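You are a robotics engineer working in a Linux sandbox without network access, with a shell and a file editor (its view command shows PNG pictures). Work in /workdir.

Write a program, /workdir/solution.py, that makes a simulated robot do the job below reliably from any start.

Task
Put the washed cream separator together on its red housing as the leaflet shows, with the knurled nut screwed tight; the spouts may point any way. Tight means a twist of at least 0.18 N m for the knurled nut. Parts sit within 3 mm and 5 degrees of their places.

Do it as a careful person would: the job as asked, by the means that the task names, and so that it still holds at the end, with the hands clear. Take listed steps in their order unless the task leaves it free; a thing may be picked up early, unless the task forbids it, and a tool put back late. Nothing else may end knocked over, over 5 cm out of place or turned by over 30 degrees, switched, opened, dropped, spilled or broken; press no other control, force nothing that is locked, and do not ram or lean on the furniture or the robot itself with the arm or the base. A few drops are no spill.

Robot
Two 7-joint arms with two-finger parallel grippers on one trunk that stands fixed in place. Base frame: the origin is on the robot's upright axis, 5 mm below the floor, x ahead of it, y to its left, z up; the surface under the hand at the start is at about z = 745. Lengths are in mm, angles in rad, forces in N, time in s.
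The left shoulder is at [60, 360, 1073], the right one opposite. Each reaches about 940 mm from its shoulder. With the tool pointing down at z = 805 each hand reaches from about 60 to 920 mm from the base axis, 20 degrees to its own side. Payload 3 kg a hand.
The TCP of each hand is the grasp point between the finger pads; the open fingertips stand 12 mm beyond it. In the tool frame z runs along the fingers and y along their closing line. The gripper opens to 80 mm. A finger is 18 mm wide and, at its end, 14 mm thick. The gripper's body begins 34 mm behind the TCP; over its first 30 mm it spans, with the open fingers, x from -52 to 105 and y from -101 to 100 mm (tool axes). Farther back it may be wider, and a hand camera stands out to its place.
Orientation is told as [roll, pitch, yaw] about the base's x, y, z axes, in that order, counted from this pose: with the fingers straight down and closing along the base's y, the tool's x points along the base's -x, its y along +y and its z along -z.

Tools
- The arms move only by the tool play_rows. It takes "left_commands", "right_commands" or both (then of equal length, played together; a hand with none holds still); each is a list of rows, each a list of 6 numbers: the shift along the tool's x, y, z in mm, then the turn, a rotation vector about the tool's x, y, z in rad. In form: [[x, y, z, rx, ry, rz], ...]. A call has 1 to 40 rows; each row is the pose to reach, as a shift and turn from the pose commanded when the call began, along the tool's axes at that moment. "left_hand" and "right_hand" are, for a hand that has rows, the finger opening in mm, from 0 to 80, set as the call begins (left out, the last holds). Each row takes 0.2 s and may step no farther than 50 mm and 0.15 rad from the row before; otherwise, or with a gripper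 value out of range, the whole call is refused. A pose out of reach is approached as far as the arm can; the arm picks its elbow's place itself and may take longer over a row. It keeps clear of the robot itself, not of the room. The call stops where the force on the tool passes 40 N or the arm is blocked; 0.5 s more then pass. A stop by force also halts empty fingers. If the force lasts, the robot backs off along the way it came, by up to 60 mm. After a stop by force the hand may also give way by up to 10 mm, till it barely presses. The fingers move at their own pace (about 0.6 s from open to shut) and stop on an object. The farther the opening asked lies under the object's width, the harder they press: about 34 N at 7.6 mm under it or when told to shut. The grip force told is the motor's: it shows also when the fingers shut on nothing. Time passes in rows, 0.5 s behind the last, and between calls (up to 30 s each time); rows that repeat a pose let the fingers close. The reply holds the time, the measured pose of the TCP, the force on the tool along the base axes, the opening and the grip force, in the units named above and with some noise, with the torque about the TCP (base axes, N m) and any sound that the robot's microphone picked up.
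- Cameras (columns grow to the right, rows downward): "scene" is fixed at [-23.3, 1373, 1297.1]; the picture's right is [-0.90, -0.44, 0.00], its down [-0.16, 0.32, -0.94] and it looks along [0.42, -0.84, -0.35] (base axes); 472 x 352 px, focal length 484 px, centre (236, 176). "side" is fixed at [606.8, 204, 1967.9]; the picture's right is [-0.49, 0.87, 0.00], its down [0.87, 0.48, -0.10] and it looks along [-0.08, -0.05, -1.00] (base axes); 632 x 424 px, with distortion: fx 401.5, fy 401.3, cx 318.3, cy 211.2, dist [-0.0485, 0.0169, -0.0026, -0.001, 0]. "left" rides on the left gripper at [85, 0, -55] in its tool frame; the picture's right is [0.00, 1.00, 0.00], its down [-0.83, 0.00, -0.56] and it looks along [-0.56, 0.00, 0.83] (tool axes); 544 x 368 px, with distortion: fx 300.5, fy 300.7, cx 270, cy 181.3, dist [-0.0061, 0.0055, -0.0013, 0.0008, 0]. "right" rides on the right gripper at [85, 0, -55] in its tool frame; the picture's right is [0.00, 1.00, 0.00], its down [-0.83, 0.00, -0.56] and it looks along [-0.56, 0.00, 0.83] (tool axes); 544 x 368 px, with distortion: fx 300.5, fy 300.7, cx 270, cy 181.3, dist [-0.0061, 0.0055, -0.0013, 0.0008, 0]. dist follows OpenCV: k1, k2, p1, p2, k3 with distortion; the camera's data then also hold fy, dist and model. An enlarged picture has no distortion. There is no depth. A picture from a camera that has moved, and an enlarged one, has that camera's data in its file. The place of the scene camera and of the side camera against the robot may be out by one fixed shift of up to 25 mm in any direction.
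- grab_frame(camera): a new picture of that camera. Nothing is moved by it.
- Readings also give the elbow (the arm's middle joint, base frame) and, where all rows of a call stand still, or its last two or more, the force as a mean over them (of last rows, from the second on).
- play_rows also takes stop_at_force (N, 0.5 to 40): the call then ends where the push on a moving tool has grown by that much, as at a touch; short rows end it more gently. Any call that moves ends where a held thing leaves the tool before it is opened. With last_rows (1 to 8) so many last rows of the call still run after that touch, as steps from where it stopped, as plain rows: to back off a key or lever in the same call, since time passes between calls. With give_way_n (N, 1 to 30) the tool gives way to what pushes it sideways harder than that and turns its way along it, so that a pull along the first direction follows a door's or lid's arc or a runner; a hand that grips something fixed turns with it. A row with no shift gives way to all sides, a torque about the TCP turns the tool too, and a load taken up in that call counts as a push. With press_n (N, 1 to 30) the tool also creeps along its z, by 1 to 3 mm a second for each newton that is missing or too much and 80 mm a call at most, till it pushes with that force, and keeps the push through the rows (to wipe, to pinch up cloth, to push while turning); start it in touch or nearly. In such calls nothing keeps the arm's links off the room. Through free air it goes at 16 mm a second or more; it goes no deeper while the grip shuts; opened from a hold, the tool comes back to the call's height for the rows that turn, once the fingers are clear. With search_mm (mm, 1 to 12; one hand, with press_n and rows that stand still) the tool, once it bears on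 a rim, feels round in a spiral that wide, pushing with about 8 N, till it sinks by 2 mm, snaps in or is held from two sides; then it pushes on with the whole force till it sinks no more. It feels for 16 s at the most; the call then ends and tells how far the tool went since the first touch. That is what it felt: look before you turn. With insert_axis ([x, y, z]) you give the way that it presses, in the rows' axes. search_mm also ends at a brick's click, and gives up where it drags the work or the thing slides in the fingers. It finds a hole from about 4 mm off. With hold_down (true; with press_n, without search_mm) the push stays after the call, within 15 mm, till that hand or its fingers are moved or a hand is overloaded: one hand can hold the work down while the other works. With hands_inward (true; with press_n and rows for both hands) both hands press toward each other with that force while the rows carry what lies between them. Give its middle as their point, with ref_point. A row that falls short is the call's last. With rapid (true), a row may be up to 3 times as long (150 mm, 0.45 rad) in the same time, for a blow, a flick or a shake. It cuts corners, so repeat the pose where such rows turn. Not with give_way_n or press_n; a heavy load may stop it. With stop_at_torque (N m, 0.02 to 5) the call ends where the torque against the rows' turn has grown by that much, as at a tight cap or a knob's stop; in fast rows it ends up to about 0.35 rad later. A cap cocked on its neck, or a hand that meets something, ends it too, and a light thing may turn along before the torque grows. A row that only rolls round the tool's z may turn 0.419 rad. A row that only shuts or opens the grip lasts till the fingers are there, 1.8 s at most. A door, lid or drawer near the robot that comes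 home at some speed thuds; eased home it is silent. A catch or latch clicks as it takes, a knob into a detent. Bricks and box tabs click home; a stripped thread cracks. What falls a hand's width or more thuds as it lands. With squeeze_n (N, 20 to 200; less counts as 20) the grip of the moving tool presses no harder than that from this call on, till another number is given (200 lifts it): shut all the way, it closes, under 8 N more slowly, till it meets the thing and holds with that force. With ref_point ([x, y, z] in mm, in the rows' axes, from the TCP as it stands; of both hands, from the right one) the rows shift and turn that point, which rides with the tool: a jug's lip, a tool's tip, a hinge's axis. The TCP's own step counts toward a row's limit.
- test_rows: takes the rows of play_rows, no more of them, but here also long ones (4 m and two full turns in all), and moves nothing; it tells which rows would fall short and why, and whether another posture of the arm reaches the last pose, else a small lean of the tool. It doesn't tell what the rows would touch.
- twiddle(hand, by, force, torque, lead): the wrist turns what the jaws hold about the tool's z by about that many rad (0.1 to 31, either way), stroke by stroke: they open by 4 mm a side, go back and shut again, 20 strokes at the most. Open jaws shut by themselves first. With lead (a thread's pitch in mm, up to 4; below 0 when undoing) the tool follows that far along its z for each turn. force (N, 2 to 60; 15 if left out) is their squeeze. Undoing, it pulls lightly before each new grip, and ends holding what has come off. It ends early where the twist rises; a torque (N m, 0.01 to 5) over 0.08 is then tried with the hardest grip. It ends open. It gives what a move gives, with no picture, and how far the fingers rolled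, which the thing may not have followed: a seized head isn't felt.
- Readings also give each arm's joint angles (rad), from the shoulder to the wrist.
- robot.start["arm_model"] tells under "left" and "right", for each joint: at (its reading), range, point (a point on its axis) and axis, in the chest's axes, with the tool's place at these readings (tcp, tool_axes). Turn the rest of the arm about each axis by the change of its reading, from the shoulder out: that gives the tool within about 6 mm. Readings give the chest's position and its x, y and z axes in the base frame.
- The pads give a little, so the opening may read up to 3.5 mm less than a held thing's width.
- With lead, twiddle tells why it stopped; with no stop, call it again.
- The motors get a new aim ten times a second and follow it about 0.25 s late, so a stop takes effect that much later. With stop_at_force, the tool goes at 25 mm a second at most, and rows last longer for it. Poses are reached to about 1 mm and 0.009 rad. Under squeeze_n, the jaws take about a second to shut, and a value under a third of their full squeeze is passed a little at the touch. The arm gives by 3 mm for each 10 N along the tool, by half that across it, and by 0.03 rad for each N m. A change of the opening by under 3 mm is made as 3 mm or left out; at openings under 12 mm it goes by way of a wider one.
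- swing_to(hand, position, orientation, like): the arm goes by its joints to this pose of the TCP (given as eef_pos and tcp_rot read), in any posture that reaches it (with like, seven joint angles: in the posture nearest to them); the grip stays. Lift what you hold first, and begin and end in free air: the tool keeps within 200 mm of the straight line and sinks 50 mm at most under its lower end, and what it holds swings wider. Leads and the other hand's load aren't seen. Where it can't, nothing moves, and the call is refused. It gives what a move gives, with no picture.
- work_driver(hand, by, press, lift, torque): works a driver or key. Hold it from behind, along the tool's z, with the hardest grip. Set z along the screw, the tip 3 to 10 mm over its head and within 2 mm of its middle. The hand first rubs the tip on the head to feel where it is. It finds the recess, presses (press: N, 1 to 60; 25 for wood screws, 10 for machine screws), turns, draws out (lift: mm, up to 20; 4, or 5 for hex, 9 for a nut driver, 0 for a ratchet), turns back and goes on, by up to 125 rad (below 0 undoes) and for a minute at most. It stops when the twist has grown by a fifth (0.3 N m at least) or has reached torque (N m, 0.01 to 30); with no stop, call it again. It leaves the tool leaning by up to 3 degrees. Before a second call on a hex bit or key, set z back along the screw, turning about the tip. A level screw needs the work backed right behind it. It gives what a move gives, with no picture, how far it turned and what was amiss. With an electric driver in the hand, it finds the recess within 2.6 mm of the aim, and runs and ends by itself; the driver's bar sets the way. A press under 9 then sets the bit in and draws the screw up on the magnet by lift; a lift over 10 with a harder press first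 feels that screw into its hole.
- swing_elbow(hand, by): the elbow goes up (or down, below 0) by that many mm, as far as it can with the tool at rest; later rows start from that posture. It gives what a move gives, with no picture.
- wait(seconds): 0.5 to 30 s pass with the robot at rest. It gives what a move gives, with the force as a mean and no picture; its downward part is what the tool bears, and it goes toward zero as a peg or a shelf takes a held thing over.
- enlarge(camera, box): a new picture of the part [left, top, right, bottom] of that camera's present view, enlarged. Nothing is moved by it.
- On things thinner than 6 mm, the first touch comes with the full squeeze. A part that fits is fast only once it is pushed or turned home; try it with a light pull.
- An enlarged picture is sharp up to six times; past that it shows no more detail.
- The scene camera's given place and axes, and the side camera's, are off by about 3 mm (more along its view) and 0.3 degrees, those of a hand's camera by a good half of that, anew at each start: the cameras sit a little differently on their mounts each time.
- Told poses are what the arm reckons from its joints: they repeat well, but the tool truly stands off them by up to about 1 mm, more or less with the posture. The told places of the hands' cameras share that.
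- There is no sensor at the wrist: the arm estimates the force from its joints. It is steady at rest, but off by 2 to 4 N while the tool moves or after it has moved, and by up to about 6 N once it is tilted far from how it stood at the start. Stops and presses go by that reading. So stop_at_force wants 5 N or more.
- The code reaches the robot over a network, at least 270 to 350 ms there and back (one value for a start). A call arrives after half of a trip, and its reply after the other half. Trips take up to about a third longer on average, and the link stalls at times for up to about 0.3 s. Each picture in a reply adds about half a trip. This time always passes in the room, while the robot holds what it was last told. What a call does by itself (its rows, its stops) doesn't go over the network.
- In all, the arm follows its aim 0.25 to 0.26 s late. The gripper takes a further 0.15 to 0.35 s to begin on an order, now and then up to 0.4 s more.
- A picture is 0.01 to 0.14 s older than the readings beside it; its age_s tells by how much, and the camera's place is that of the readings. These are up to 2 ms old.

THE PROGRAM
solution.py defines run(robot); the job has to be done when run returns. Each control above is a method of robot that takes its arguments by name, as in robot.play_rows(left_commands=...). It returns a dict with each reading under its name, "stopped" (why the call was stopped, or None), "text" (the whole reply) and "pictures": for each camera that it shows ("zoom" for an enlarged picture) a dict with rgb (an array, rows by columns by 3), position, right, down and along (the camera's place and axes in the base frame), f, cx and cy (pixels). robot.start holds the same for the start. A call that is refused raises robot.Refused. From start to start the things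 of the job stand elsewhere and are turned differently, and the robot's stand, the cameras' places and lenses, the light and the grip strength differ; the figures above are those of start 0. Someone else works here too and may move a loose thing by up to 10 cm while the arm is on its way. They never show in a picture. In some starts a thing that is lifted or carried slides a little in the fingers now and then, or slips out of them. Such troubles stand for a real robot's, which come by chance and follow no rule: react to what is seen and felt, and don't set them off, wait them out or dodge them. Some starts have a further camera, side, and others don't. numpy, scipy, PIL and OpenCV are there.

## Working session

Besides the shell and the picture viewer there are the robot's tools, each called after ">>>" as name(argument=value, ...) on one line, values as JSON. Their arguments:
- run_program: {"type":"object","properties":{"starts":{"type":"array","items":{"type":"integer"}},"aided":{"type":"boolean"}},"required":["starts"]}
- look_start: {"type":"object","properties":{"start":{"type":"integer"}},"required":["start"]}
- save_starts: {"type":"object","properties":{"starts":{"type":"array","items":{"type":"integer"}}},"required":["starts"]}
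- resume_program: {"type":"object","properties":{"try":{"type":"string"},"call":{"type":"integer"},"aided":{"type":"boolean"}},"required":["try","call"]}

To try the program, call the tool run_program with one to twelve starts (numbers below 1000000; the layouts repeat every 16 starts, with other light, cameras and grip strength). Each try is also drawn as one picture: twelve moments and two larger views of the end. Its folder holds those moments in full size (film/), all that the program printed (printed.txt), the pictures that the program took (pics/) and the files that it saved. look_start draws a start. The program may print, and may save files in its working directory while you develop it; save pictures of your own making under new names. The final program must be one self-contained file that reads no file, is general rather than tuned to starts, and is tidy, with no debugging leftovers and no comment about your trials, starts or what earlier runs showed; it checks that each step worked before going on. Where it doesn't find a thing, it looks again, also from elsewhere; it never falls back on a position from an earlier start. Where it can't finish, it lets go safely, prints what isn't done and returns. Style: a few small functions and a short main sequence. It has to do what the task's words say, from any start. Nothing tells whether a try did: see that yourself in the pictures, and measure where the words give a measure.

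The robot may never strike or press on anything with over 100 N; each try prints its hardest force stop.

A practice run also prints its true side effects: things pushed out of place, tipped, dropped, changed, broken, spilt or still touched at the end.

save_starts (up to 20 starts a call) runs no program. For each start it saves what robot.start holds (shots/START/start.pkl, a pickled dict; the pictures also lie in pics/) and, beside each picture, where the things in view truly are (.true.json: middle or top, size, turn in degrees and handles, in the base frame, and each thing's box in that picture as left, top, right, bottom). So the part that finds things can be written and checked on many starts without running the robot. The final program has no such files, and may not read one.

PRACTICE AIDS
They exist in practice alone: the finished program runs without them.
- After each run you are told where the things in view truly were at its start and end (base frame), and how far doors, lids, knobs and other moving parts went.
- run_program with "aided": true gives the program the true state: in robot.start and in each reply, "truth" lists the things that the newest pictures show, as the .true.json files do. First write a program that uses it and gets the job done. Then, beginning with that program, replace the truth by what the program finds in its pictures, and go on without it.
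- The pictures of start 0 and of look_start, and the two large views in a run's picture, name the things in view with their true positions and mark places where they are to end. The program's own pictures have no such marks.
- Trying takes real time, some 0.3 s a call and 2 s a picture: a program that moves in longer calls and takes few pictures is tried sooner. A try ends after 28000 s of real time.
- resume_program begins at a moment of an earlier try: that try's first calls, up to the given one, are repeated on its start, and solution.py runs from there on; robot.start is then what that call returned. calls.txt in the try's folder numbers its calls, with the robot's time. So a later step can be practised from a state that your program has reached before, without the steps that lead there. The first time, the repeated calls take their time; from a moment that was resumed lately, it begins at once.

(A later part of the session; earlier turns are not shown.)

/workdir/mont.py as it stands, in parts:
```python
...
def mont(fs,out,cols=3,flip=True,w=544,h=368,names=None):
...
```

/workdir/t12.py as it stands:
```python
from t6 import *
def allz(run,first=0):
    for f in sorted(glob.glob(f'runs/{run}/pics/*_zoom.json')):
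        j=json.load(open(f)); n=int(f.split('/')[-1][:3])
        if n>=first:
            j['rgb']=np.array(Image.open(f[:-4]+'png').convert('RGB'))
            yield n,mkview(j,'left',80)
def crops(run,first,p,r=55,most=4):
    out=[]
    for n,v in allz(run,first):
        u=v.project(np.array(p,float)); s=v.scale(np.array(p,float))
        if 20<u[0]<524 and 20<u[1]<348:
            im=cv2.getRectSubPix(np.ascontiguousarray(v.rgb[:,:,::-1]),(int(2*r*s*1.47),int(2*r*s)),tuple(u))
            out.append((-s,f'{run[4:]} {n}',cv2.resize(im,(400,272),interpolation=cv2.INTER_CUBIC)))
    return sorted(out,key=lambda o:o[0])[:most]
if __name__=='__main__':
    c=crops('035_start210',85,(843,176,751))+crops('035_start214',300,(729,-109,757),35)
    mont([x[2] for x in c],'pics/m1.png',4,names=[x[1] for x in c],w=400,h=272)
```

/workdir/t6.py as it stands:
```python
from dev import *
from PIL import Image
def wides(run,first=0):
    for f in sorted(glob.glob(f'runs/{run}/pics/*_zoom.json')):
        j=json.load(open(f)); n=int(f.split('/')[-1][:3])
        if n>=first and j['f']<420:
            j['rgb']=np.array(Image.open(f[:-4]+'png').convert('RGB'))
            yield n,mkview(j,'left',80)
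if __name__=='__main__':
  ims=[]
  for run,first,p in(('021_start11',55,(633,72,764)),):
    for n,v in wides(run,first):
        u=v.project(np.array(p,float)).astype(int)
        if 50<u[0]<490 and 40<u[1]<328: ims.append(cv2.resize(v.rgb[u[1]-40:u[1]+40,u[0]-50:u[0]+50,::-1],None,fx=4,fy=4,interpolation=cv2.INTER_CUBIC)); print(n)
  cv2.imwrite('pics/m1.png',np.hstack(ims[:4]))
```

>>> run_program(starts=[300,301,302,303,304,305,306,307,308,309,310,311])

```text
start 300: the program ran to its end; ended at 1422 s after 951 calls; force stops 0; side effects: none; picture: runs/045_start300/film.png
truly, at the start (base frame, mm): bowl base middle [604.0, -1.0, 783.0], turned -164.0 degrees; rubber ring middle [819.0, 109.0, 754.0], turned -107.0 degrees; cone disc middle [556.0, -173.0, 750.0], turned 96.0 degrees; cone disc middle [593.0, -286.0, 750.0], turned 95.0 degrees; cone disc middle [586.0, -478.0, 750.0], turned -61.0 degrees; cone disc middle [609.0, -362.0, 750.0], turned -84.0 degrees; necked disc middle [703.0, -223.0, 757.0], turned 7.0 degrees; bowl hood middle [518.0, 404.0, 772.0], turned 81.0 degrees; skim milk spout middle [876.0, -137.0, 759.0], turned 100.0 degrees; cream spout middle [761.0, -410.0, 763.0], turned 103.0 degrees; float chamber middle [559.0, 128.0, 762.0], turned 6.0 degrees; float middle [550.0, 301.0, 755.0], turned 151.0 degrees; milk tank middle [773.0, 365.0, 799.0], turned -77.0 degrees; knurled nut middle [885.0, -324.0, 746.0], turned 85.0 degrees; ring rest middle [819.0, 109.0, 746.0], turned -17.0 degrees
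truly, at the end (base frame, mm): bowl base middle [747.0, -13.0, 876.0], turned -178.0 degrees; rubber ring middle [747.0, -13.0, 841.0], turned -111.0 degrees; cone disc middle [747.0, -13.0, 858.0], turned 138.0 degrees; cone disc middle [747.0, -13.0, 870.0], turned -24.0 degrees; cone disc middle [747.0, -13.0, 864.0], turned -60.0 degrees; necked disc middle [747.0, -13.0, 883.0], turned 22.0 degrees; bowl hood middle [747.0, -13.0, 875.0], turned -60.0 degrees; skim milk spout middle [772.0, 22.0, 867.0], turned 55.0 degrees; cream spout middle [704.0, -25.0, 901.0], turned -165.0 degrees; float chamber middle [746.0, -13.0, 938.0], turned 17.0 degrees; float middle [747.0, -14.0, 941.0], turned 130.0 degrees; milk tank middle [746.0, -13.0, 1011.0], turned -93.0 degrees; knurled nut middle [747.0, -13.0, 912.0], turned 153.0 degrees
cone disc: the cone disc is no longer where it was
The separator is put together.

start 301: the program ran to its end; ended at 822 s after 465 calls; force stops 0; side effects: none; picture: runs/045_start301/film.png
truly, at the start (base frame, mm): bowl base middle [386.0, 10.0, 782.0], turned 9.0 degrees; rubber ring middle [695.0, 125.0, 754.0], turned -86.0 degrees; cone disc middle [347.0, -158.0, 749.0], turned 18.0 degrees; cone disc middle [362.0, -255.0, 749.0], turned 104.0 degrees; cone disc middle [387.0, -350.0, 749.0], turned -95.0 degrees; cone disc middle [356.0, -427.0, 749.0], turned -96.0 degrees; necked disc middle [457.0, -175.0, 756.0], turned 10.0 degrees; bowl hood middle [472.0, 483.0, 771.0], turned -102.0 degrees; skim milk spout middle [644.0, -266.0, 758.0], turned -91.0 degrees; cream spout middle [502.0, -336.0, 762.0], turned 91.0 degrees; float chamber middle [397.0, 185.0, 761.0], turned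 114.0 degrees; float middle [478.0, 386.0, 754.0], turned 0.0 degrees; milk tank middle [680.0, 341.0, 798.0], turned 81.0 degrees; knurled nut middle [611.0, -110.0, 745.0], turned 51.0 degrees
truly, at the end (base frame, mm): bowl base middle [532.0, -9.0, 875.0], turned -113.0 degrees; rubber ring middle [532.0, -9.0, 841.0], turned 118.0 degrees; cone disc middle [532.0, -8.0, 851.0], turned -127.0 degrees; cone disc middle [532.0, -8.0, 857.0], turned -3.0 degrees; cone disc middle [532.0, -9.0, 863.0], turned 176.0 degrees; cone disc middle [532.0, -8.0, 869.0], turned -171.0 degrees; necked disc middle [532.0, -8.0, 882.0], turned -99.0 degrees; bowl hood middle [532.0, -9.0, 874.0], turned 78.0 degrees; skim milk spout middle [549.0, -49.0, 866.0], turned -67.0 degrees; cream spout middle [488.0, -3.0, 900.0], turned 173.0 degrees; float chamber middle [532.0, -8.0, 937.0], turned 90.0 degrees; float middle [532.0, -8.0, 940.0], turned -42.0 degrees; milk tank middle [532.0, -9.0, 1010.0], turned 44.0 degrees; knurled nut middle [532.0, -9.0, 911.0], turned -141.0 degrees
cone disc: the cone disc is no longer where it was
The separator is put together.

start 302: the program ran to its end; ended at 877 s after 500 calls; force stops 0; side effects: none; picture: runs/045_start302/film.png
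truly, at the start (base frame, mm): bowl base middle [380.0, -204.0, 788.0], turned 90.0 degrees; rubber ring middle [721.0, -52.0, 759.0], turned -72.0 degrees; cone disc middle [493.0, -333.0, 755.0], turned -26.0 degrees; cone disc middle [478.0, -712.0, 755.0], turned 66.0 degrees; cone disc middle [388.0, -528.0, 755.0], turned 94.0 degrees; cone disc middle [437.0, -615.0, 755.0], turned 138.0 degrees; necked disc middle [632.0, -111.0, 762.0], turned 5.0 degrees; bowl hood middle [344.0, 172.0, 777.0], turned -40.0 degrees; skim milk spout middle [642.0, -389.0, 764.0], turned -83.0 degrees; cream spout middle [550.0, -507.0, 768.0], turned 97.0 degrees; float chamber middle [360.0, -38.0, 767.0], turned -81.0 degrees; float middle [292.0, 353.0, 760.0], turned 73.0 degrees; milk tank middle [610.0, 220.0, 804.0], turned -16.0 degrees; knurled nut middle [720.0, -196.0, 751.0], turned 178.0 degrees; ring rest middle [721.0, -52.0, 751.0], turned 18.0 degrees
truly, at the end (base frame, mm): bowl base middle [535.0, -161.0, 881.0], turned -135.0 degrees; rubber ring middle [534.0, -161.0, 846.0], turned 67.0 degrees; cone disc middle [534.0, -161.0, 857.0], turned 105.0 degrees; cone disc middle [534.0, -161.0, 875.0], turned -92.0 degrees; cone disc middle [534.0, -161.0, 863.0], turned -73.0 degrees; cone disc middle [534.0, -161.0, 869.0], turned -53.0 degrees; necked disc middle [534.0, -161.0, 888.0], turned -121.0 degrees; bowl hood middle [535.0, -160.0, 880.0], turned 87.0 degrees; skim milk spout middle [571.0, -185.0, 872.0], turned -34.0 degrees; cream spout middle [498.0, -184.0, 906.0], turned -148.0 degrees; float chamber middle [536.0, -161.0, 943.0], turned -76.0 degrees; float middle [536.0, -161.0, 946.0], turned 27.0 degrees; milk tank middle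 [536.0, -161.0, 1016.0], turned -51.0 degrees; knurled nut middle [535.0, -161.0, 917.0], turned -55.0 degrees
bowl base: the bowl base is no longer where it was
The separator is put together.

start 303: the program ran to its end; ended at 440 s after 219 calls; force stops 0; side effects: none; picture: runs/045_start303/film.png
truly, at the start (base frame, mm): bowl base middle [570.0, 71.0, 774.0], turned 137.0 degrees; rubber ring middle [875.0, 243.0, 745.0], turned -94.0 degrees; cone disc middle [607.0, -68.0, 740.0], turned 139.0 degrees; cone disc middle [588.0, -183.0, 740.0], turned -74.0 degrees; cone disc middle [670.0, -310.0, 740.0], turned -72.0 degrees; cone disc middle [644.0, -443.0, 740.0], turned -167.0 degrees; necked disc middle [687.0, -156.0, 747.0], turned -123.0 degrees; bowl hood middle [541.0, 356.0, 762.0], turned 123.0 degrees; skim milk spout middle [875.0, -192.0, 749.0], turned -84.0 degrees; cream spout middle [782.0, -310.0, 753.0], turned 96.0 degrees; float chamber middle [707.0, 176.0, 752.0], turned 128.0 degrees; float middle [534.0, 470.0, 745.0], turned 8.0 degrees; milk tank middle [775.0, 455.0, 790.0], turned -128.0 degrees; knurled nut middle [781.0, -176.0, 737.0], turned -84.0 degrees
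truly, at the end (base frame, mm): bowl base middle [769.0, 37.0, 867.0], turned 142.0 degrees; rubber ring middle [769.0, 37.0, 832.0], turned -96.0 degrees; cone disc middle [769.0, 37.0, 842.0], turned 138.0 degrees; cone disc middle [769.0, 37.0, 848.0], turned -53.0 degrees; cone disc middle [679.0, -141.0, 757.0], turned -59.0 degrees; cone disc middle [770.0, 37.0, 854.0], turned -130.0 degrees; necked disc middle [685.0, -155.0, 747.0], turned -122.0 degrees; bowl hood middle [541.0, 356.0, 762.0], turned 123.0 degrees; skim milk spout middle [875.0, -192.0, 749.0], turned -84.0 degrees; cream spout middle [782.0, -310.0, 753.0], turned 96.0 degrees; float chamber middle [707.0, 176.0, 752.0], turned 128.0 degrees; float middle [534.0, 470.0, 745.0], turned 8.0 degrees; milk tank middle [775.0, 455.0, 790.0], turned -128.0 degrees; knurled nut middle [781.0, -176.0, 737.0], turned -84.0 degrees
cone disc: stopped in row 11 (right hand): the held thing left the tool; the commanded pose is now the measured one
cone disc: it is nowhere to be seen standing on the table
Stopped: the cone disc could not be put in its place. Not put on: cone disc, necked disc, bowl hood, knurled nut, skim milk spout, cream spout, float chamber, float, milk tank

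start 304: the program ran to its end; ended at 860 s after 499 calls; force stops 0; side effects: none; picture: runs/045_start304/film.png
truly, at the start (base frame, mm): bowl base middle [355.0, 213.0, 788.0], turned -92.0 degrees; rubber ring middle [713.0, 275.0, 759.0], turned -90.0 degrees; cone disc middle [417.0, 93.0, 754.0], turned 5.0 degrees; cone disc middle [545.0, -368.0, 754.0], turned 120.0 degrees; cone disc middle [365.0, -117.0, 754.0], turned -76.0 degrees; cone disc middle [359.0, -216.0, 754.0], turned -20.0 degrees; necked disc middle [374.0, -8.0, 761.0], turned 154.0 degrees; bowl hood middle [348.0, 665.0, 776.0], turned 97.0 degrees; skim milk spout middle [646.0, -44.0, 763.0], turned -87.0 degrees; cream spout middle [540.0, -139.0, 767.0], turned 94.0 degrees; float chamber middle [441.0, 362.0, 766.0], turned -64.0 degrees; float middle [455.0, 516.0, 759.0], turned 28.0 degrees; milk tank middle [715.0, 556.0, 804.0], turned 108.0 degrees; knurled nut middle [544.0, 51.0, 751.0], turned -90.0 degrees; ring rest middle [713.0, 275.0, 751.0], turned 0.0 degrees; leaflet middle [856.0, -161.0, 877.0], turned -96.0 degrees
truly, at the end (base frame, mm): bowl base middle [552.0, 190.0, 881.0], turned 66.0 degrees; rubber ring middle [552.0, 190.0, 846.0], turned 64.0 degrees; cone disc middle [553.0, 190.0, 856.0], turned 146.0 degrees; cone disc middle [553.0, 190.0, 874.0], turned -38.0 degrees; cone disc middle [553.0, 190.0, 862.0], turned 85.0 degrees; cone disc middle [553.0, 189.0, 868.0], turned 155.0 degrees; necked disc middle [553.0, 189.0, 887.0], turned -55.0 degrees; bowl hood middle [552.0, 189.0, 879.0], turned -178.0 degrees; skim milk spout middle [566.0, 148.0, 871.0], turned -71.0 degrees; cream spout middle [508.0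, 190.0, 905.0], turned -180.0 degrees; float chamber middle [552.0, 190.0, 942.0], turned -97.0 degrees; float middle [553.0, 190.0, 945.0], turned -11.0 degrees; milk tank middle [552.0, 191.0, 1016.0], turned 72.0 degrees; knurled nut middle [552.0, 190.0, 916.0], turned -33.0 degrees
The separator is put together.

start 305: the program ran to its end; ended at 869 s after 496 calls; force stops 0; side effects: none; picture: runs/045_start305/film.png
truly, at the start (base frame, mm): bowl base middle [305.0, 0.0, 786.0], turned -92.0 degrees; rubber ring middle [689.0, 98.0, 757.0], turned -109.0 degrees; cone disc middle [400.0, -112.0, 753.0], turned 55.0 degrees; cone disc middle [288.0, -156.0, 753.0], turned -45.0 degrees; cone disc middle [335.0, -322.0, 753.0], turned -84.0 degrees; cone disc middle [342.0, -448.0, 753.0], turned -12.0 degrees; necked disc middle [574.0, -74.0, 760.0], turned 95.0 degrees; bowl hood middle [292.0, 378.0, 775.0], turned 102.0 degrees; skim milk spout middle [539.0, -226.0, 762.0], turned -92.0 degrees; cream spout middle [512.0, -446.0, 766.0], turned 149.0 degrees; float chamber middle [292.0, 175.0, 765.0], turned 29.0 degrees; float middle [301.0, 478.0, 758.0], turned -28.0 degrees; milk tank middle [501.0, 400.0, 802.0], turned -95.0 degrees; knurled nut middle [363.0, -221.0, 749.0], turned -106.0 degrees; ring rest middle [689.0, 98.0, 749.0], turned -19.0 degrees; leaflet middle [769.0, -288.0, 876.0], turned -94.0 degrees
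truly, at the end (base frame, mm): bowl base middle [469.0, 16.0, 879.0], turned 100.0 degrees; rubber ring middle [469.0, 16.0, 844.0], turned 64.0 degrees; cone disc middle [469.0, 16.0, 855.0], turned -136.0 degrees; cone disc middle [470.0, 16.0, 861.0], turned 172.0 degrees; cone disc middle [470.0, 16.0, 867.0], turned 143.0 degrees; cone disc middle [470.0, 16.0, 873.0], turned -121.0 degrees; necked disc middle [470.0, 16.0, 886.0], turned -132.0 degrees; bowl hood middle [470.0, 16.0, 878.0], turned -111.0 degrees; skim milk spout middle [485.0, -26.0, 870.0], turned -69.0 degrees; cream spout middle [426.0, 8.0, 904.0], turned -170.0 degrees; float chamber middle [469.0, 15.0, 941.0], turned 56.0 degrees; float middle [468.0, 16.0, 944.0], turned -80.0 degrees; milk tank middle [469.0, 15.0, 1014.0], turned -153.0 degrees; knurled nut middle [469.0, 16.0, 915.0], turned 85.0 degrees
float: the left hand fell short
float: the left hand fell short
The separator is put together.

start 306: the program ran to its end; ended at 865 s after 475 calls; force stops 0; side effects: none; picture: runs/045_start306/film.png
truly, at the start (base frame, mm): bowl base middle [503.0, 69.0, 785.0], turned -79.0 degrees; rubber ring middle [869.0, 189.0, 756.0], turned -71.0 degrees; cone disc middle [541.0, -50.0, 752.0], turned 166.0 degrees; cone disc middle [589.0, -463.0, 752.0], turned -43.0 degrees; cone disc middle [502.0, -234.0, 752.0], turned 172.0 degrees; cone disc middle [555.0, -322.0, 752.0], turned -77.0 degrees; necked disc middle [620.0, -160.0, 759.0], turned -143.0 degrees; bowl hood middle [476.0, 429.0, 774.0], turned -35.0 degrees; skim milk spout middle [795.0, -110.0, 761.0], turned -63.0 degrees; cream spout middle [735.0, -373.0, 765.0], turned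 -102.0 degrees; float chamber middle [596.0, 267.0, 764.0], turned -111.0 degrees; float middle [433.0, 189.0, 757.0], turned -23.0 degrees; milk tank middle [809.0, 481.0, 801.0], turned -82.0 degrees; knurled nut middle [656.0, -33.0, 748.0], turned 35.0 degrees
truly, at the end (base frame, mm): bowl base middle [677.0, 95.0, 878.0], turned -168.0 degrees; rubber ring middle [677.0, 95.0, 843.0], turned 137.0 degrees; cone disc middle [677.0, 95.0, 854.0], turned 71.0 degrees; cone disc middle [677.0, 95.0, 872.0], turned -90.0 degrees; cone disc middle [677.0, 95.0, 860.0], turned 93.0 degrees; cone disc middle [677.0, 95.0, 866.0], turned -136.0 degrees; necked disc middle [677.0, 95.0, 885.0], turned 136.0 degrees; bowl hood middle [676.0, 96.0, 877.0], turned -168.0 degrees; skim milk spout middle [712.0, 70.0, 869.0], turned -35.0 degrees; cream spout middle [693.0, 55.0, 903.0], turned -68.0 degrees; float chamber middle [677.0, 95.0, 940.0], turned -138.0 degrees; float middle [676.0, 95.0, 943.0], turned -21.0 degrees; milk tank middle [677.0, 95.0, 1013.0], turned -115.0 degrees; knurled nut middle [677.0, 95.0, 914.0], turned -124.0 degrees
cone disc: the cone disc is no longer where it was
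The separator is put together.

start 307: the program ran to its end; ended at 894 s after 495 calls; force stops 0; side effects: none; picture: runs/045_start307/film.png
truly, at the start (base frame, mm): bowl base middle [567.0, -136.0, 774.0], turned 31.0 degrees; rubber ring middle [828.0, -7.0, 746.0], turned -67.0 degrees; cone disc middle [582.0, -300.0, 741.0], turned -2.0 degrees; cone disc middle [477.0, -238.0, 741.0], turned 27.0 degrees; cone disc middle [495.0, -458.0, 741.0], turned -164.0 degrees; cone disc middle [484.0, -623.0, 741.0], turned -79.0 degrees; necked disc middle [682.0, -293.0, 748.0], turned -164.0 degrees; bowl hood middle [605.0, 297.0, 763.0], turned -81.0 degrees; skim milk spout middle [788.0, -401.0, 750.0], turned -96.0 degrees; cream spout middle [669.0, -458.0, 754.0], turned 86.0 degrees; float chamber middle [565.0, 29.0, 753.0], turned -176.0 degrees; float middle [633.0, 174.0, 746.0], turned -76.0 degrees; milk tank middle [869.0, 254.0, 790.0], turned -64.0 degrees; knurled nut middle [564.0, -554.0, 737.0], turned 160.0 degrees; ring rest middle [828.0, -7.0, 737.0], turned 23.0 degrees
truly, at the end (base frame, mm): bowl base middle [717.0, -114.0, 867.0], turned -60.0 degrees; rubber ring middle [717.0, -114.0, 833.0], turned -96.0 degrees; cone disc middle [718.0, -114.0, 843.0], turned -76.0 degrees; cone disc middle [718.0, -114.0, 849.0], turned -56.0 degrees; cone disc middle [718.0, -114.0, 855.0], turned 149.0 degrees; cone disc middle [718.0, -114.0, 861.0], turned -112.0 degrees; necked disc middle [718.0, -114.0, 874.0], turned 98.0 degrees; bowl hood middle [718.0, -113.0, 866.0], turned 163.0 degrees; skim milk spout middle [716.0, -158.0, 858.0], turned -91.0 degrees; cream spout middle [738.0, -75.0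, 892.0], turned 62.0 degrees; float chamber middle [717.0, -115.0, 929.0], turned -164.0 degrees; float middle [717.0, -114.0, 932.0], turned -99.0 degrees; milk tank middle [718.0, -115.0, 1002.0], turned -76.0 degrees; knurled nut middle [717.0, -114.0, 903.0], turned 85.0 degrees
cone disc: the cone disc is no longer where it was
milk tank: the milk tank does not show in the fingers
The separator is put together.

start 308: the program ran to its end; ended at 944 s after 532 calls; force stops 0; side effects: none; picture: runs/045_start308/film.png
truly, at the start (base frame, mm): bowl base middle [306.0, 76.0, 793.0], turned -177.0 degrees; rubber ring middle [604.0, 181.0, 764.0], turned -86.0 degrees; cone disc middle [430.0, -114.0, 759.0], turned 138.0 degrees; cone disc middle [332.0, -140.0, 759.0], turned 21.0 degrees; cone disc middle [375.0, -241.0, 759.0], turned -114.0 degrees; cone disc middle [316.0, -384.0, 759.0], turned 146.0 degrees; necked disc middle [435.0, 160.0, 766.0], turned -99.0 degrees; bowl hood middle [477.0, 539.0, 781.0], turned -139.0 degrees; skim milk spout middle [651.0, -149.0, 768.0], turned 1.0 degrees; cream spout middle [544.0, -447.0, 772.0], turned -98.0 degrees; float chamber middle [455.0, 269.0, 771.0], turned -101.0 degrees; float middle [345.0, 365.0, 764.0], turned -91.0 degrees; milk tank middle [714.0, 408.0, 809.0], turned -32.0 degrees; knurled nut middle [419.0, 96.0, 756.0], turned -180.0 degrees; ring rest middle [604.0, 181.0, 756.0], turned 4.0 degrees
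truly, at the end (base frame, mm): bowl base middle [532.0, 25.0, 886.0], turned 0.0 degrees; rubber ring middle [532.0, 25.0, 851.0], turned 12.0 degrees; cone disc middle [532.0, 25.0, 861.0], turned -44.0 degrees; cone disc middle [531.0, 25.0, 867.0], turned -145.0 degrees; cone disc middle [531.0, 25.0, 873.0], turned 69.0 degrees; cone disc middle [531.0, 25.0, 879.0], turned -6.0 degrees; necked disc middle [532.0, 25.0, 892.0], turned 101.0 degrees; skim milk spout middle [569.0, 48.0, 876.0], turned 32.0 degrees; cream spout middle [548.0, -16.0, 910.0], turned -68.0 degrees; float chamber middle [532.0, 25.0, 947.0], turned -137.0 degrees; float middle [531.0, 24.0, 950.0], turned -128.0 degrees; milk tank middle [532.0, 25.0, 1021.0], turned -73.0 degrees; knurled nut middle [532.0, 25.0, 921.0], turned -66.0 degrees
cone disc: stopped in row 8 (right hand): the held thing left the tool; the commanded pose is now the measured one
The separator is put together.

start 309: the program ran to its end; ended at 1233 s after 784 calls; force stops 0; side effects: none; picture: runs/045_start309/film.png
truly, at the start (base frame, mm): bowl base middle [400.0, -1.0, 783.0], turned 157.0 degrees; rubber ring middle [691.0, 128.0, 754.0], turned -52.0 degrees; cone disc middle [532.0, 152.0, 749.0], turned -26.0 degrees; cone disc middle [365.0, -203.0, 749.0], turned 107.0 degrees; cone disc middle [492.0, -322.0, 749.0], turned -138.0 degrees; cone disc middle [386.0, -341.0, 749.0], turned -132.0 degrees; necked disc middle [518.0, -210.0, 756.0], turned -57.0 degrees; bowl hood middle [371.0, 475.0, 771.0], turned 180.0 degrees; skim milk spout middle [641.0, -246.0, 758.0], turned -91.0 degrees; cream spout middle [643.0, -461.0, 762.0], turned 19.0 degrees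; float chamber middle [417.0, 129.0, 761.0], turned -83.0 degrees; float middle [360.0, 267.0, 754.0], turned 13.0 degrees; milk tank middle [551.0, 398.0, 799.0], turned -173.0 degrees; knurled nut middle [447.0, -555.0, 746.0], turned -109.0 degrees; ring rest middle [691.0, 128.0, 746.0], turned 38.0 degrees
truly, at the end (base frame, mm): bowl base middle [571.0, -19.0, 876.0], turned 21.0 degrees; rubber ring middle [571.0, -19.0, 841.0], turned 130.0 degrees; cone disc middle [571.0, -18.0, 851.0], turned -158.0 degrees; cone disc middle [571.0, -18.0, 857.0], turned -3.0 degrees; cone disc middle [571.0, -18.0, 863.0], turned 141.0 degrees; necked disc middle [571.0, -19.0, 882.0], turned 180.0 degrees; bowl hood middle [571.0, -18.0, 874.0], turned 21.0 degrees; skim milk spout middle [573.0, -64.0, 866.0], turned -87.0 degrees; cream spout middle [599.0, 14.0, 900.0], turned 51.0 degrees; float chamber middle [571.0, -20.0, 937.0], turned -101.0 degrees; float middle [572.0, -20.0, 940.0], turned -6.0 degrees; milk tank middle [571.0, -20.0, 1011.0], turned 133.0 degrees; knurled nut middle [571.0, -19.0, 911.0], turned -180.0 degrees
necked disc: the necked disc is no longer where it was
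The separator is put together.

start 310: the program ran to its end; ended at 863 s after 470 calls; force stops 0; side effects: none; picture: runs/045_start310/film.png
truly, at the start (base frame, mm): bowl base middle [575.0, 11.0, 790.0], turned 81.0 degrees; rubber ring middle [868.0, 59.0, 762.0], turned -67.0 degrees; cone disc middle [617.0, -95.0, 757.0], turned 137.0 degrees; cone disc middle [552.0, -232.0, 757.0], turned -81.0 degrees; cone disc middle [596.0, -351.0, 757.0], turned -102.0 degrees; cone disc middle [706.0, -526.0, 757.0], turned -76.0 degrees; necked disc middle [639.0, -211.0, 764.0], turned -94.0 degrees; bowl hood middle [632.0, 374.0, 779.0], turned 103.0 degrees; skim milk spout middle [848.0, -266.0, 766.0], turned -92.0 degrees; cream spout middle [731.0, -360.0, 770.0], turned 91.0 degrees; float chamber middle [575.0, 161.0, 769.0], turned -98.0 degrees; float middle [694.0, 195.0, 762.0], turned 168.0 degrees; milk tank middle [882.0, 388.0, 806.0], turned -74.0 degrees; knurled nut middle [746.0, -206.0, 753.0], turned -97.0 degrees
truly, at the end (base frame, mm): bowl base middle [750.0, -13.0, 883.0], turned -54.0 degrees; rubber ring middle [750.0, -14.0, 849.0], turned -118.0 degrees; cone disc middle [750.0, -14.0, 859.0], turned 13.0 degrees; cone disc middle [750.0, -14.0, 865.0], turned 152.0 degrees; cone disc middle [750.0, -13.0, 871.0], turned 161.0 degrees; cone disc middle [750.0, -14.0, 877.0], turned 148.0 degrees; necked disc middle [750.0, -13.0, 890.0], turned 153.0 degrees; bowl hood middle [750.0, -13.0, 882.0], turned -51.0 degrees; skim milk spout middle [788.0, -36.0, 874.0], turned -32.0 degrees; cream spout middle [708.0, -23.0, 908.0], turned -167.0 degrees; float chamber middle [750.0, -13.0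, 945.0], turned -76.0 degrees; float middle [750.0, -13.0, 948.0], turned 154.0 degrees; milk tank middle [750.0, -14.0, 1018.0], turned -119.0 degrees; knurled nut middle [750.0, -13.0, 919.0], turned 118.0 degrees
The separator is put together.

start 311: the program ran to its end; ended at 923 s after 495 calls; force stops 0; side effects: none; picture: runs/045_start311/film.png
truly, at the start (base frame, mm): bowl base middle [531.0, -69.0, 780.0], turned -127.0 degrees; rubber ring middle [855.0, 22.0, 751.0], turned -124.0 degrees; cone disc middle [543.0, -176.0, 746.0], turned -82.0 degrees; cone disc middle [629.0, -246.0, 746.0], turned -61.0 degrees; cone disc middle [678.0, -351.0, 746.0], turned 164.0 degrees; cone disc middle [478.0, -429.0, 746.0], turned -9.0 degrees; necked disc middle [508.0, 37.0, 753.0], turned 177.0 degrees; bowl hood middle [546.0, 363.0, 768.0], turned -78.0 degrees; skim milk spout middle [830.0, -253.0, 755.0], turned -93.0 degrees; cream spout middle [726.0, -527.0, 759.0], turned -67.0 degrees; float chamber middle [649.0, 136.0, 758.0], turned -88.0 degrees; float middle [527.0, 263.0, 751.0], turned 89.0 degrees; milk tank middle [820.0, 368.0, 796.0], turned 41.0 degrees; knurled nut middle [720.0, -237.0, 743.0], turned -26.0 degrees
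truly, at the end (base frame, mm): bowl base middle [710.0, -58.0, 873.0], turned 125.0 degrees; rubber ring middle [710.0, -58.0, 838.0], turned 115.0 degrees; cone disc middle [710.0, -58.0, 848.0], turned 169.0 degrees; cone disc middle [710.0, -58.0, 854.0], turned -143.0 degrees; cone disc middle [710.0, -58.0, 860.0], turned 135.0 degrees; cone disc middle [710.0, -58.0, 866.0], turned -71.0 degrees; necked disc middle [710.0, -58.0, 879.0], turned 64.0 degrees; bowl hood middle [710.0, -58.0, 871.0], turned 152.0 degrees; skim milk spout middle [745.0, -84.0, 863.0], turned -36.0 degrees; cream spout middle [741.0, -89.0, 897.0], turned -45.0 degrees; float chamber middle [711.0, -57.0, 934.0], turned -87.0 degrees; float middle [710.0, -56.0, 937.0], turned 69.0 degrees; milk tank middle [711.0, -57.0, 1008.0], turned 20.0 degrees; knurled nut middle [710.0, -58.0, 909.0], turned -155.0 degrees
bowl base: stopped in row 6 (right hand): the held thing left the tool; the commanded pose is now the measured one
cone disc: the cone disc is no longer where it was
The separator is put together.
```

```bash
cd /workdir && ls runs/045_start300 | head; sed -n '290,345p' runs/045_start300/calls.txt | cut -c1-160; python3 - <<'E'
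from t12 import *
c=crops('045_start303',95,(682,-148,755),55,8)
mont([x[2] for x in c],'pics/m1.png',4,names=[x[1] for x in c],w=400,h=272)
E
```

```text
calls.txt
film
film.png
pics
printed.txt
solution.py
290 525.6 s play_rows
291 526.8 s play_rows
292 528.0 s play_rows
293 529.3 s play_rows
294 530.3 s play_rows
295 533.5 s play_rows
296 537.7 s play_rows
297 539.2 s play_rows
298 539.5 s enlarge
299 540.9 s play_rows
300 542.1 s play_rows
301 543.4 s play_rows
302 544.6 s play_rows
303 545.7 s play_rows
304 548.9 s play_rows
305 553.1 s play_rows
306 554.5 s play_rows
307 554.9 s enlarge
308 556.2 s play_rows
309 557.6 s play_rows
310 558.6 s play_rows
311 561.9 s play_rows
312 566.1 s play_rows
313 567.5 s play_rows
314 567.9 s enlarge
315 569.3 s play_rows
316 571.9 s play_rows
317 572.3 s enlarge
318 573.7 s play_rows
319 575.0 s play_rows
320 576.2 s play_rows
321 579.4 s play_rows
322 583.2 s play_rows
323 585.2 s play_rows
324 589.2 s play_rows
325 591.5 s play_rows
326 593.4 s play_rows
327 594.4 s play_rows
328 595.5 s play_rows
329 596.5 s play_rows
330 597.5 s play_rows
331 598.5 s play_rows
332 599.5 s play_rows
333 600.5 s play_rows
334 601.6 s play_rows
335 602.6 s play_rows
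336 603.7 s play_rows
337 604.8 s play_rows
338 605.8 s play_rows
339 606.8 s play_rows
340 609.5 s play_rows
341 611.9 s play_rows
342 612.2 s enlarge
343 613.5 s play_rows
344 615.4 s play_rows
345 616.4 s play_rows
```

View /workdir/pics/m1.png

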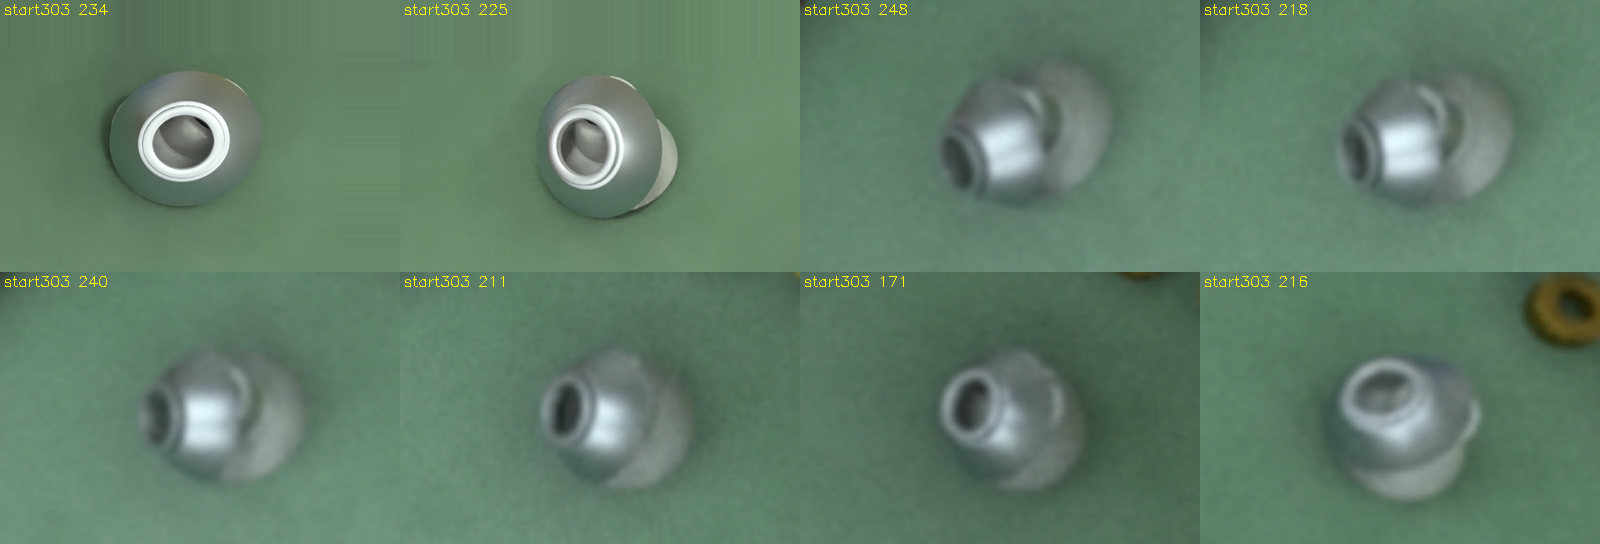

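```bash
cd /workdir && for d in runs/02[5-9]_* runs/03[0-5]_* runs/045_*; do if grep -q "left the tool" $d/printed.txt 2>/dev/null; then echo "$(basename $d) $(grep -c . $d/printed.txt) | $(grep 'left the tool' $d/printed.txt | sed 's/: stopped in row /@/; s/ (.*//' | tr '\n' ',') | $(tail -1 $d/printed.txt | cut -c1-40)"; fi; done; ls -d runs/02[5-9]_* runs/03[0-5]_* runs/045_* | wc -l; for d in runs/03[0-5]_* runs/045_*; do echo -n "$(wc -l < $d/calls.txt) "; done
```

```text
028_start20 12 | knurled nut@4, | Stopped: the knurled nut could not be pu
028_start43 3 | cream spout@10, | The separator is put together.
029_start20 8 | cone disc@11,cream spout@19, | The separator is put together.
029_start43 7 | cone disc@8,knurled nut@9,skim milk spout@6, | The separator is put together.
032_start49 2 | cream spout@6, | The separator is put together.
032_start52 3 | cone disc@12,cone disc@12, | Stopped: the cone disc could not be put 
033_start56 2 | cone disc@8, | The separator is put together.
033_start58 2 | cone disc@7, | The separator is put together.
033_start59 2 | cone disc@9, | Stopped: the cone disc could not be put 
033_start60 2 | cone disc@13, | The separator is put together.
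034_start100 6 | cone disc@17,cone disc@22, | Stopped: the cone disc could not be put 
034_start101 3 | necked disc@6, | The separator is put together.
034_start102 2 | cone disc@6, | The separator is put together.
034_start103 3 | cone disc@6,cone disc@5, | The separator is put together.
035_start210 3 | rubber ring@7, | Stopped: the rubber ring could not be pu
035_start214 4 | cone disc@18,knurled nut@9, | Stopped: the knurled nut could not be pu
045_start303 3 | cone disc@11, | Stopped: the cone disc could not be put 
045_start308 2 | cone disc@8, | The separator is put together.
045_start311 3 | bowl base@6, | The separator is put together.
75
358 570 515 465 491 494 534 493 497 482 526 278 470 497 489 491 499 547 514 260 504 460 466 545 523 507 299 579 498 567 493 486 507 518 507 486 464 506 518 510 163 509 515 494 340 508 506 479 536 543 951 465 500 219 499 496 475 495 532 784 470 495 
```

```bash
cd /workdir && grep -n "TROUBLE\|PRINT\|PLAN" runs/032_start52/log.txt runs/033_start59/log.txt | cut -c1-260; grep -h "TROUBLE.*left the tool" runs/02[5-9]_*/log.txt runs/03[0-3]*/log.txt | sed 's/: the held.*one//' | cut -c1-120
```

```text
runs/032_start52/log.txt:47:   62 PLAN bowl base [306.9  75.5] ('left', 'cost 0.33', 'rolls 0.00 0.00', 'lean 0.00')
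runs/032_start52/log.txt:58:  105 PLAN rubber ring [605.1 182.6] ('left', 'cost 2.46', 'rolls 0.71 -0.06', 'lean 0.25')
runs/032_start52/log.txt:69:  144 PLAN cone disc [ 432.1 -112.9] ('right', 'cost 0.21', 'rolls 0.00 0.00', 'lean 0.00')
runs/032_start52/log.txt:74:  165 TROUBLE right stopped in row 12 (right hand): the held thing left the tool; the commanded pose is now the measured one [462.2 -70.3 976.5] goal [532.4  24.6 976.2] [-0.4 -0.1 -0.2] 0.0 [ 0.3 -0.   0.3  2.4  0.   0.8  0. ]
runs/032_start52/log.txt:75:  165 PRINT cone disc: stopped in row 12 (right hand): the held thing left the tool; the commanded pose is now the measured one
runs/032_start52/log.txt:93:  191 PLAN cone disc [460.2 -66.6] ('right', 'cost 2.31', 'rolls -0.25 0.00', 'lean 0.10')
runs/032_start52/log.txt:97:  216 TROUBLE right stopped in row 12 (right hand): the held thing left the tool; the commanded pose is now the measured one [495.2 -22.2 977. ] goal [530.8  23.3 976.4] [-0.4 -0.7 -0.2] 0.0 [ 0.4  0.1  0.3  2.3 -0.   0.7 -0.1]
runs/032_start52/log.txt:98:  216 PRINT cone disc: stopped in row 12 (right hand): the held thing left the tool; the commanded pose is now the measured one
runs/032_start52/log.txt:116:  242 PLAN cone disc [ 333.7 -138.8] ('right', 'cost 0.22', 'rolls -0.25 -0.25', 'lean 0.00')
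runs/032_start52/log.txt:126:  286 PLAN cone disc [ 377.1 -240.8] ('right', 'cost 0.08', 'rolls 0.00 0.00', 'lean 0.00')
runs/032_start52/log.txt:136:  323 PLAN cone disc [ 318.2 -384.6] ('right', 'cost 1.73', 'rolls 0.00 0.00', 'lean 0.10')
runs/032_start52/log.txt:217:  509 PRINT Stopped: the cone disc could not be put in its place. Not put on: cone disc, necked disc, bowl hood, knurled nut, skim milk spout, cream spout, float chamber, float, milk tank
runs/033_start59/log.txt:45:   60 PLAN bowl base [560.2  49.6] ('left', 'cost 0.39', 'rolls 0.00 0.00', 'lean 0.00')
runs/033_start59/log.txt:58:  104 PLAN rubber ring [850.3 176.1] ('left', 'cost 4.93', 'rolls 0.46 0.21', 'lean 0.25')
runs/033_start59/log.txt:68:  140 PLAN cone disc [ 586.4 -105.5] ('left', 'cost 0.67', 'rolls 0.00 0.00', 'lean 0.00')
runs/033_start59/log.txt:72:  160 TROUBLE left stopped in row 9 (left hand): the held thing left the tool; the commanded pose is now the measured one [635.  -60.6 895.7] goal [754.4  37.8 967.6] [ 0.1 -0.1  0.9] 0.0 [ 0.4  0.7  0.2  1.5 -0.2  1.   0.1]
runs/033_start59/log.txt:73:  160 PRINT cone disc: stopped in row 9 (left hand): the held thing left the tool; the commanded pose is now the measured one
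runs/033_start59/log.txt:95:  193 PLAN cone disc [ 594.4 -187.1] ('left', 'cost 0.86', 'rolls -0.25 0.00', 'lean 0.00')
runs/033_start59/log.txt:107:  245 PLAN cone disc [ 610.2 -280.9] ('right', 'cost 1.36', 'rolls 0.00 0.00', 'lean 0.10')
runs/033_start59/log.txt:118:  288 PLAN cone disc [ 643.7 -441.6] ('right', 'cost 1.46', 'rolls 0.00 0.00', 'lean 0.10')
runs/033_start59/log.txt:216:  481 PRINT Stopped: the cone disc could not be put in its place. Not put on: cone disc, necked disc, bowl hood, knurled nut, skim milk spout, cream spout, float chamber, float, milk tank
  393 TROUBLE left stopped in row 4 (left hand) [421.4  95.4 843.7] goal [531.4  24.5 963.9] [-0.7 -0.5  0.4] 0.0 [ 0.6 
  752 TROUBLE right stopped in row 10 (right hand) [ 761.1 -171.6  803.1] goal [732.5 -63.7 980.3] [ 2.5 -0.2 -0.8] 0.0 
  279 TROUBLE right stopped in row 11 (right hand) [ 426.1 -177.2  799.7] goal [500.8 -34.9 979.6] [-2.2 -0.4 -0.2] 0.0 
  801 TROUBLE right stopped in row 19 (right hand) [513.  -92.2 989.2] goal [503.2   3.3 992.3] [-2.5 -2.8  1. ] 0.0 [ 0
  155 TROUBLE left stopped in row 8 (left hand) [630.  -65.  860.2] goal [754.4  37.4 967.2] [ 1.2 -0.2  0.1] 0.0 [ 0.5 
  464 TROUBLE right stopped in row 9 (right hand) [632.  -50.4 778. ] goal [574.5  71.7 777.4] [ 1.7 -0.2 -0.5] 0.0 [ 0.
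 1072 TROUBLE left stopped in row 6 (left hand) [571.8 110.4 804.7] goal [572.1 110.6 804.3] [ 0.2  0.  -2.3] 0.0 [ 0.2 
  700 TROUBLE right stopped in row 6 (right hand) [ 548.3 -411.6  806.3] goal [ 548.3 -411.8  805.7] [0.8 0.4 1.1] 0.0 [
  165 TROUBLE right stopped in row 12 (right hand) [462.2 -70.3 976.5] goal [532.4  24.6 976.2] [-0.4 -0.1 -0.2] 0.0 [ 0
  216 TROUBLE right stopped in row 12 (right hand) [495.2 -22.2 977. ] goal [530.8  23.3 976.4] [-0.4 -0.7 -0.2] 0.0 [ 0
  304 TROUBLE right stopped in row 8 (right hand) [ 616.1 -212.2  800. ] goal [688.5  13.2 976.4] [ 0.1 -0.8 -1.4] 0.0 [
  314 TROUBLE right stopped in row 7 (right hand) [ 596.7 -401.8  797. ] goal [ 683.  -149.8  974.2] [ 0.9  2.1 -0.8] 0.
  160 TROUBLE left stopped in row 9 (left hand) [635.  -60.6 895.7] goal [754.4  37.8 967.6] [ 0.1 -0.1  0.9] 0.0 [ 0.4 
  277 TROUBLE right stopped in row 13 (right hand) [ 661.3 -259.6  820.6] goal [ 714.4 -104.2  966.6] [-1.3 -0.9  0.7] 0
```

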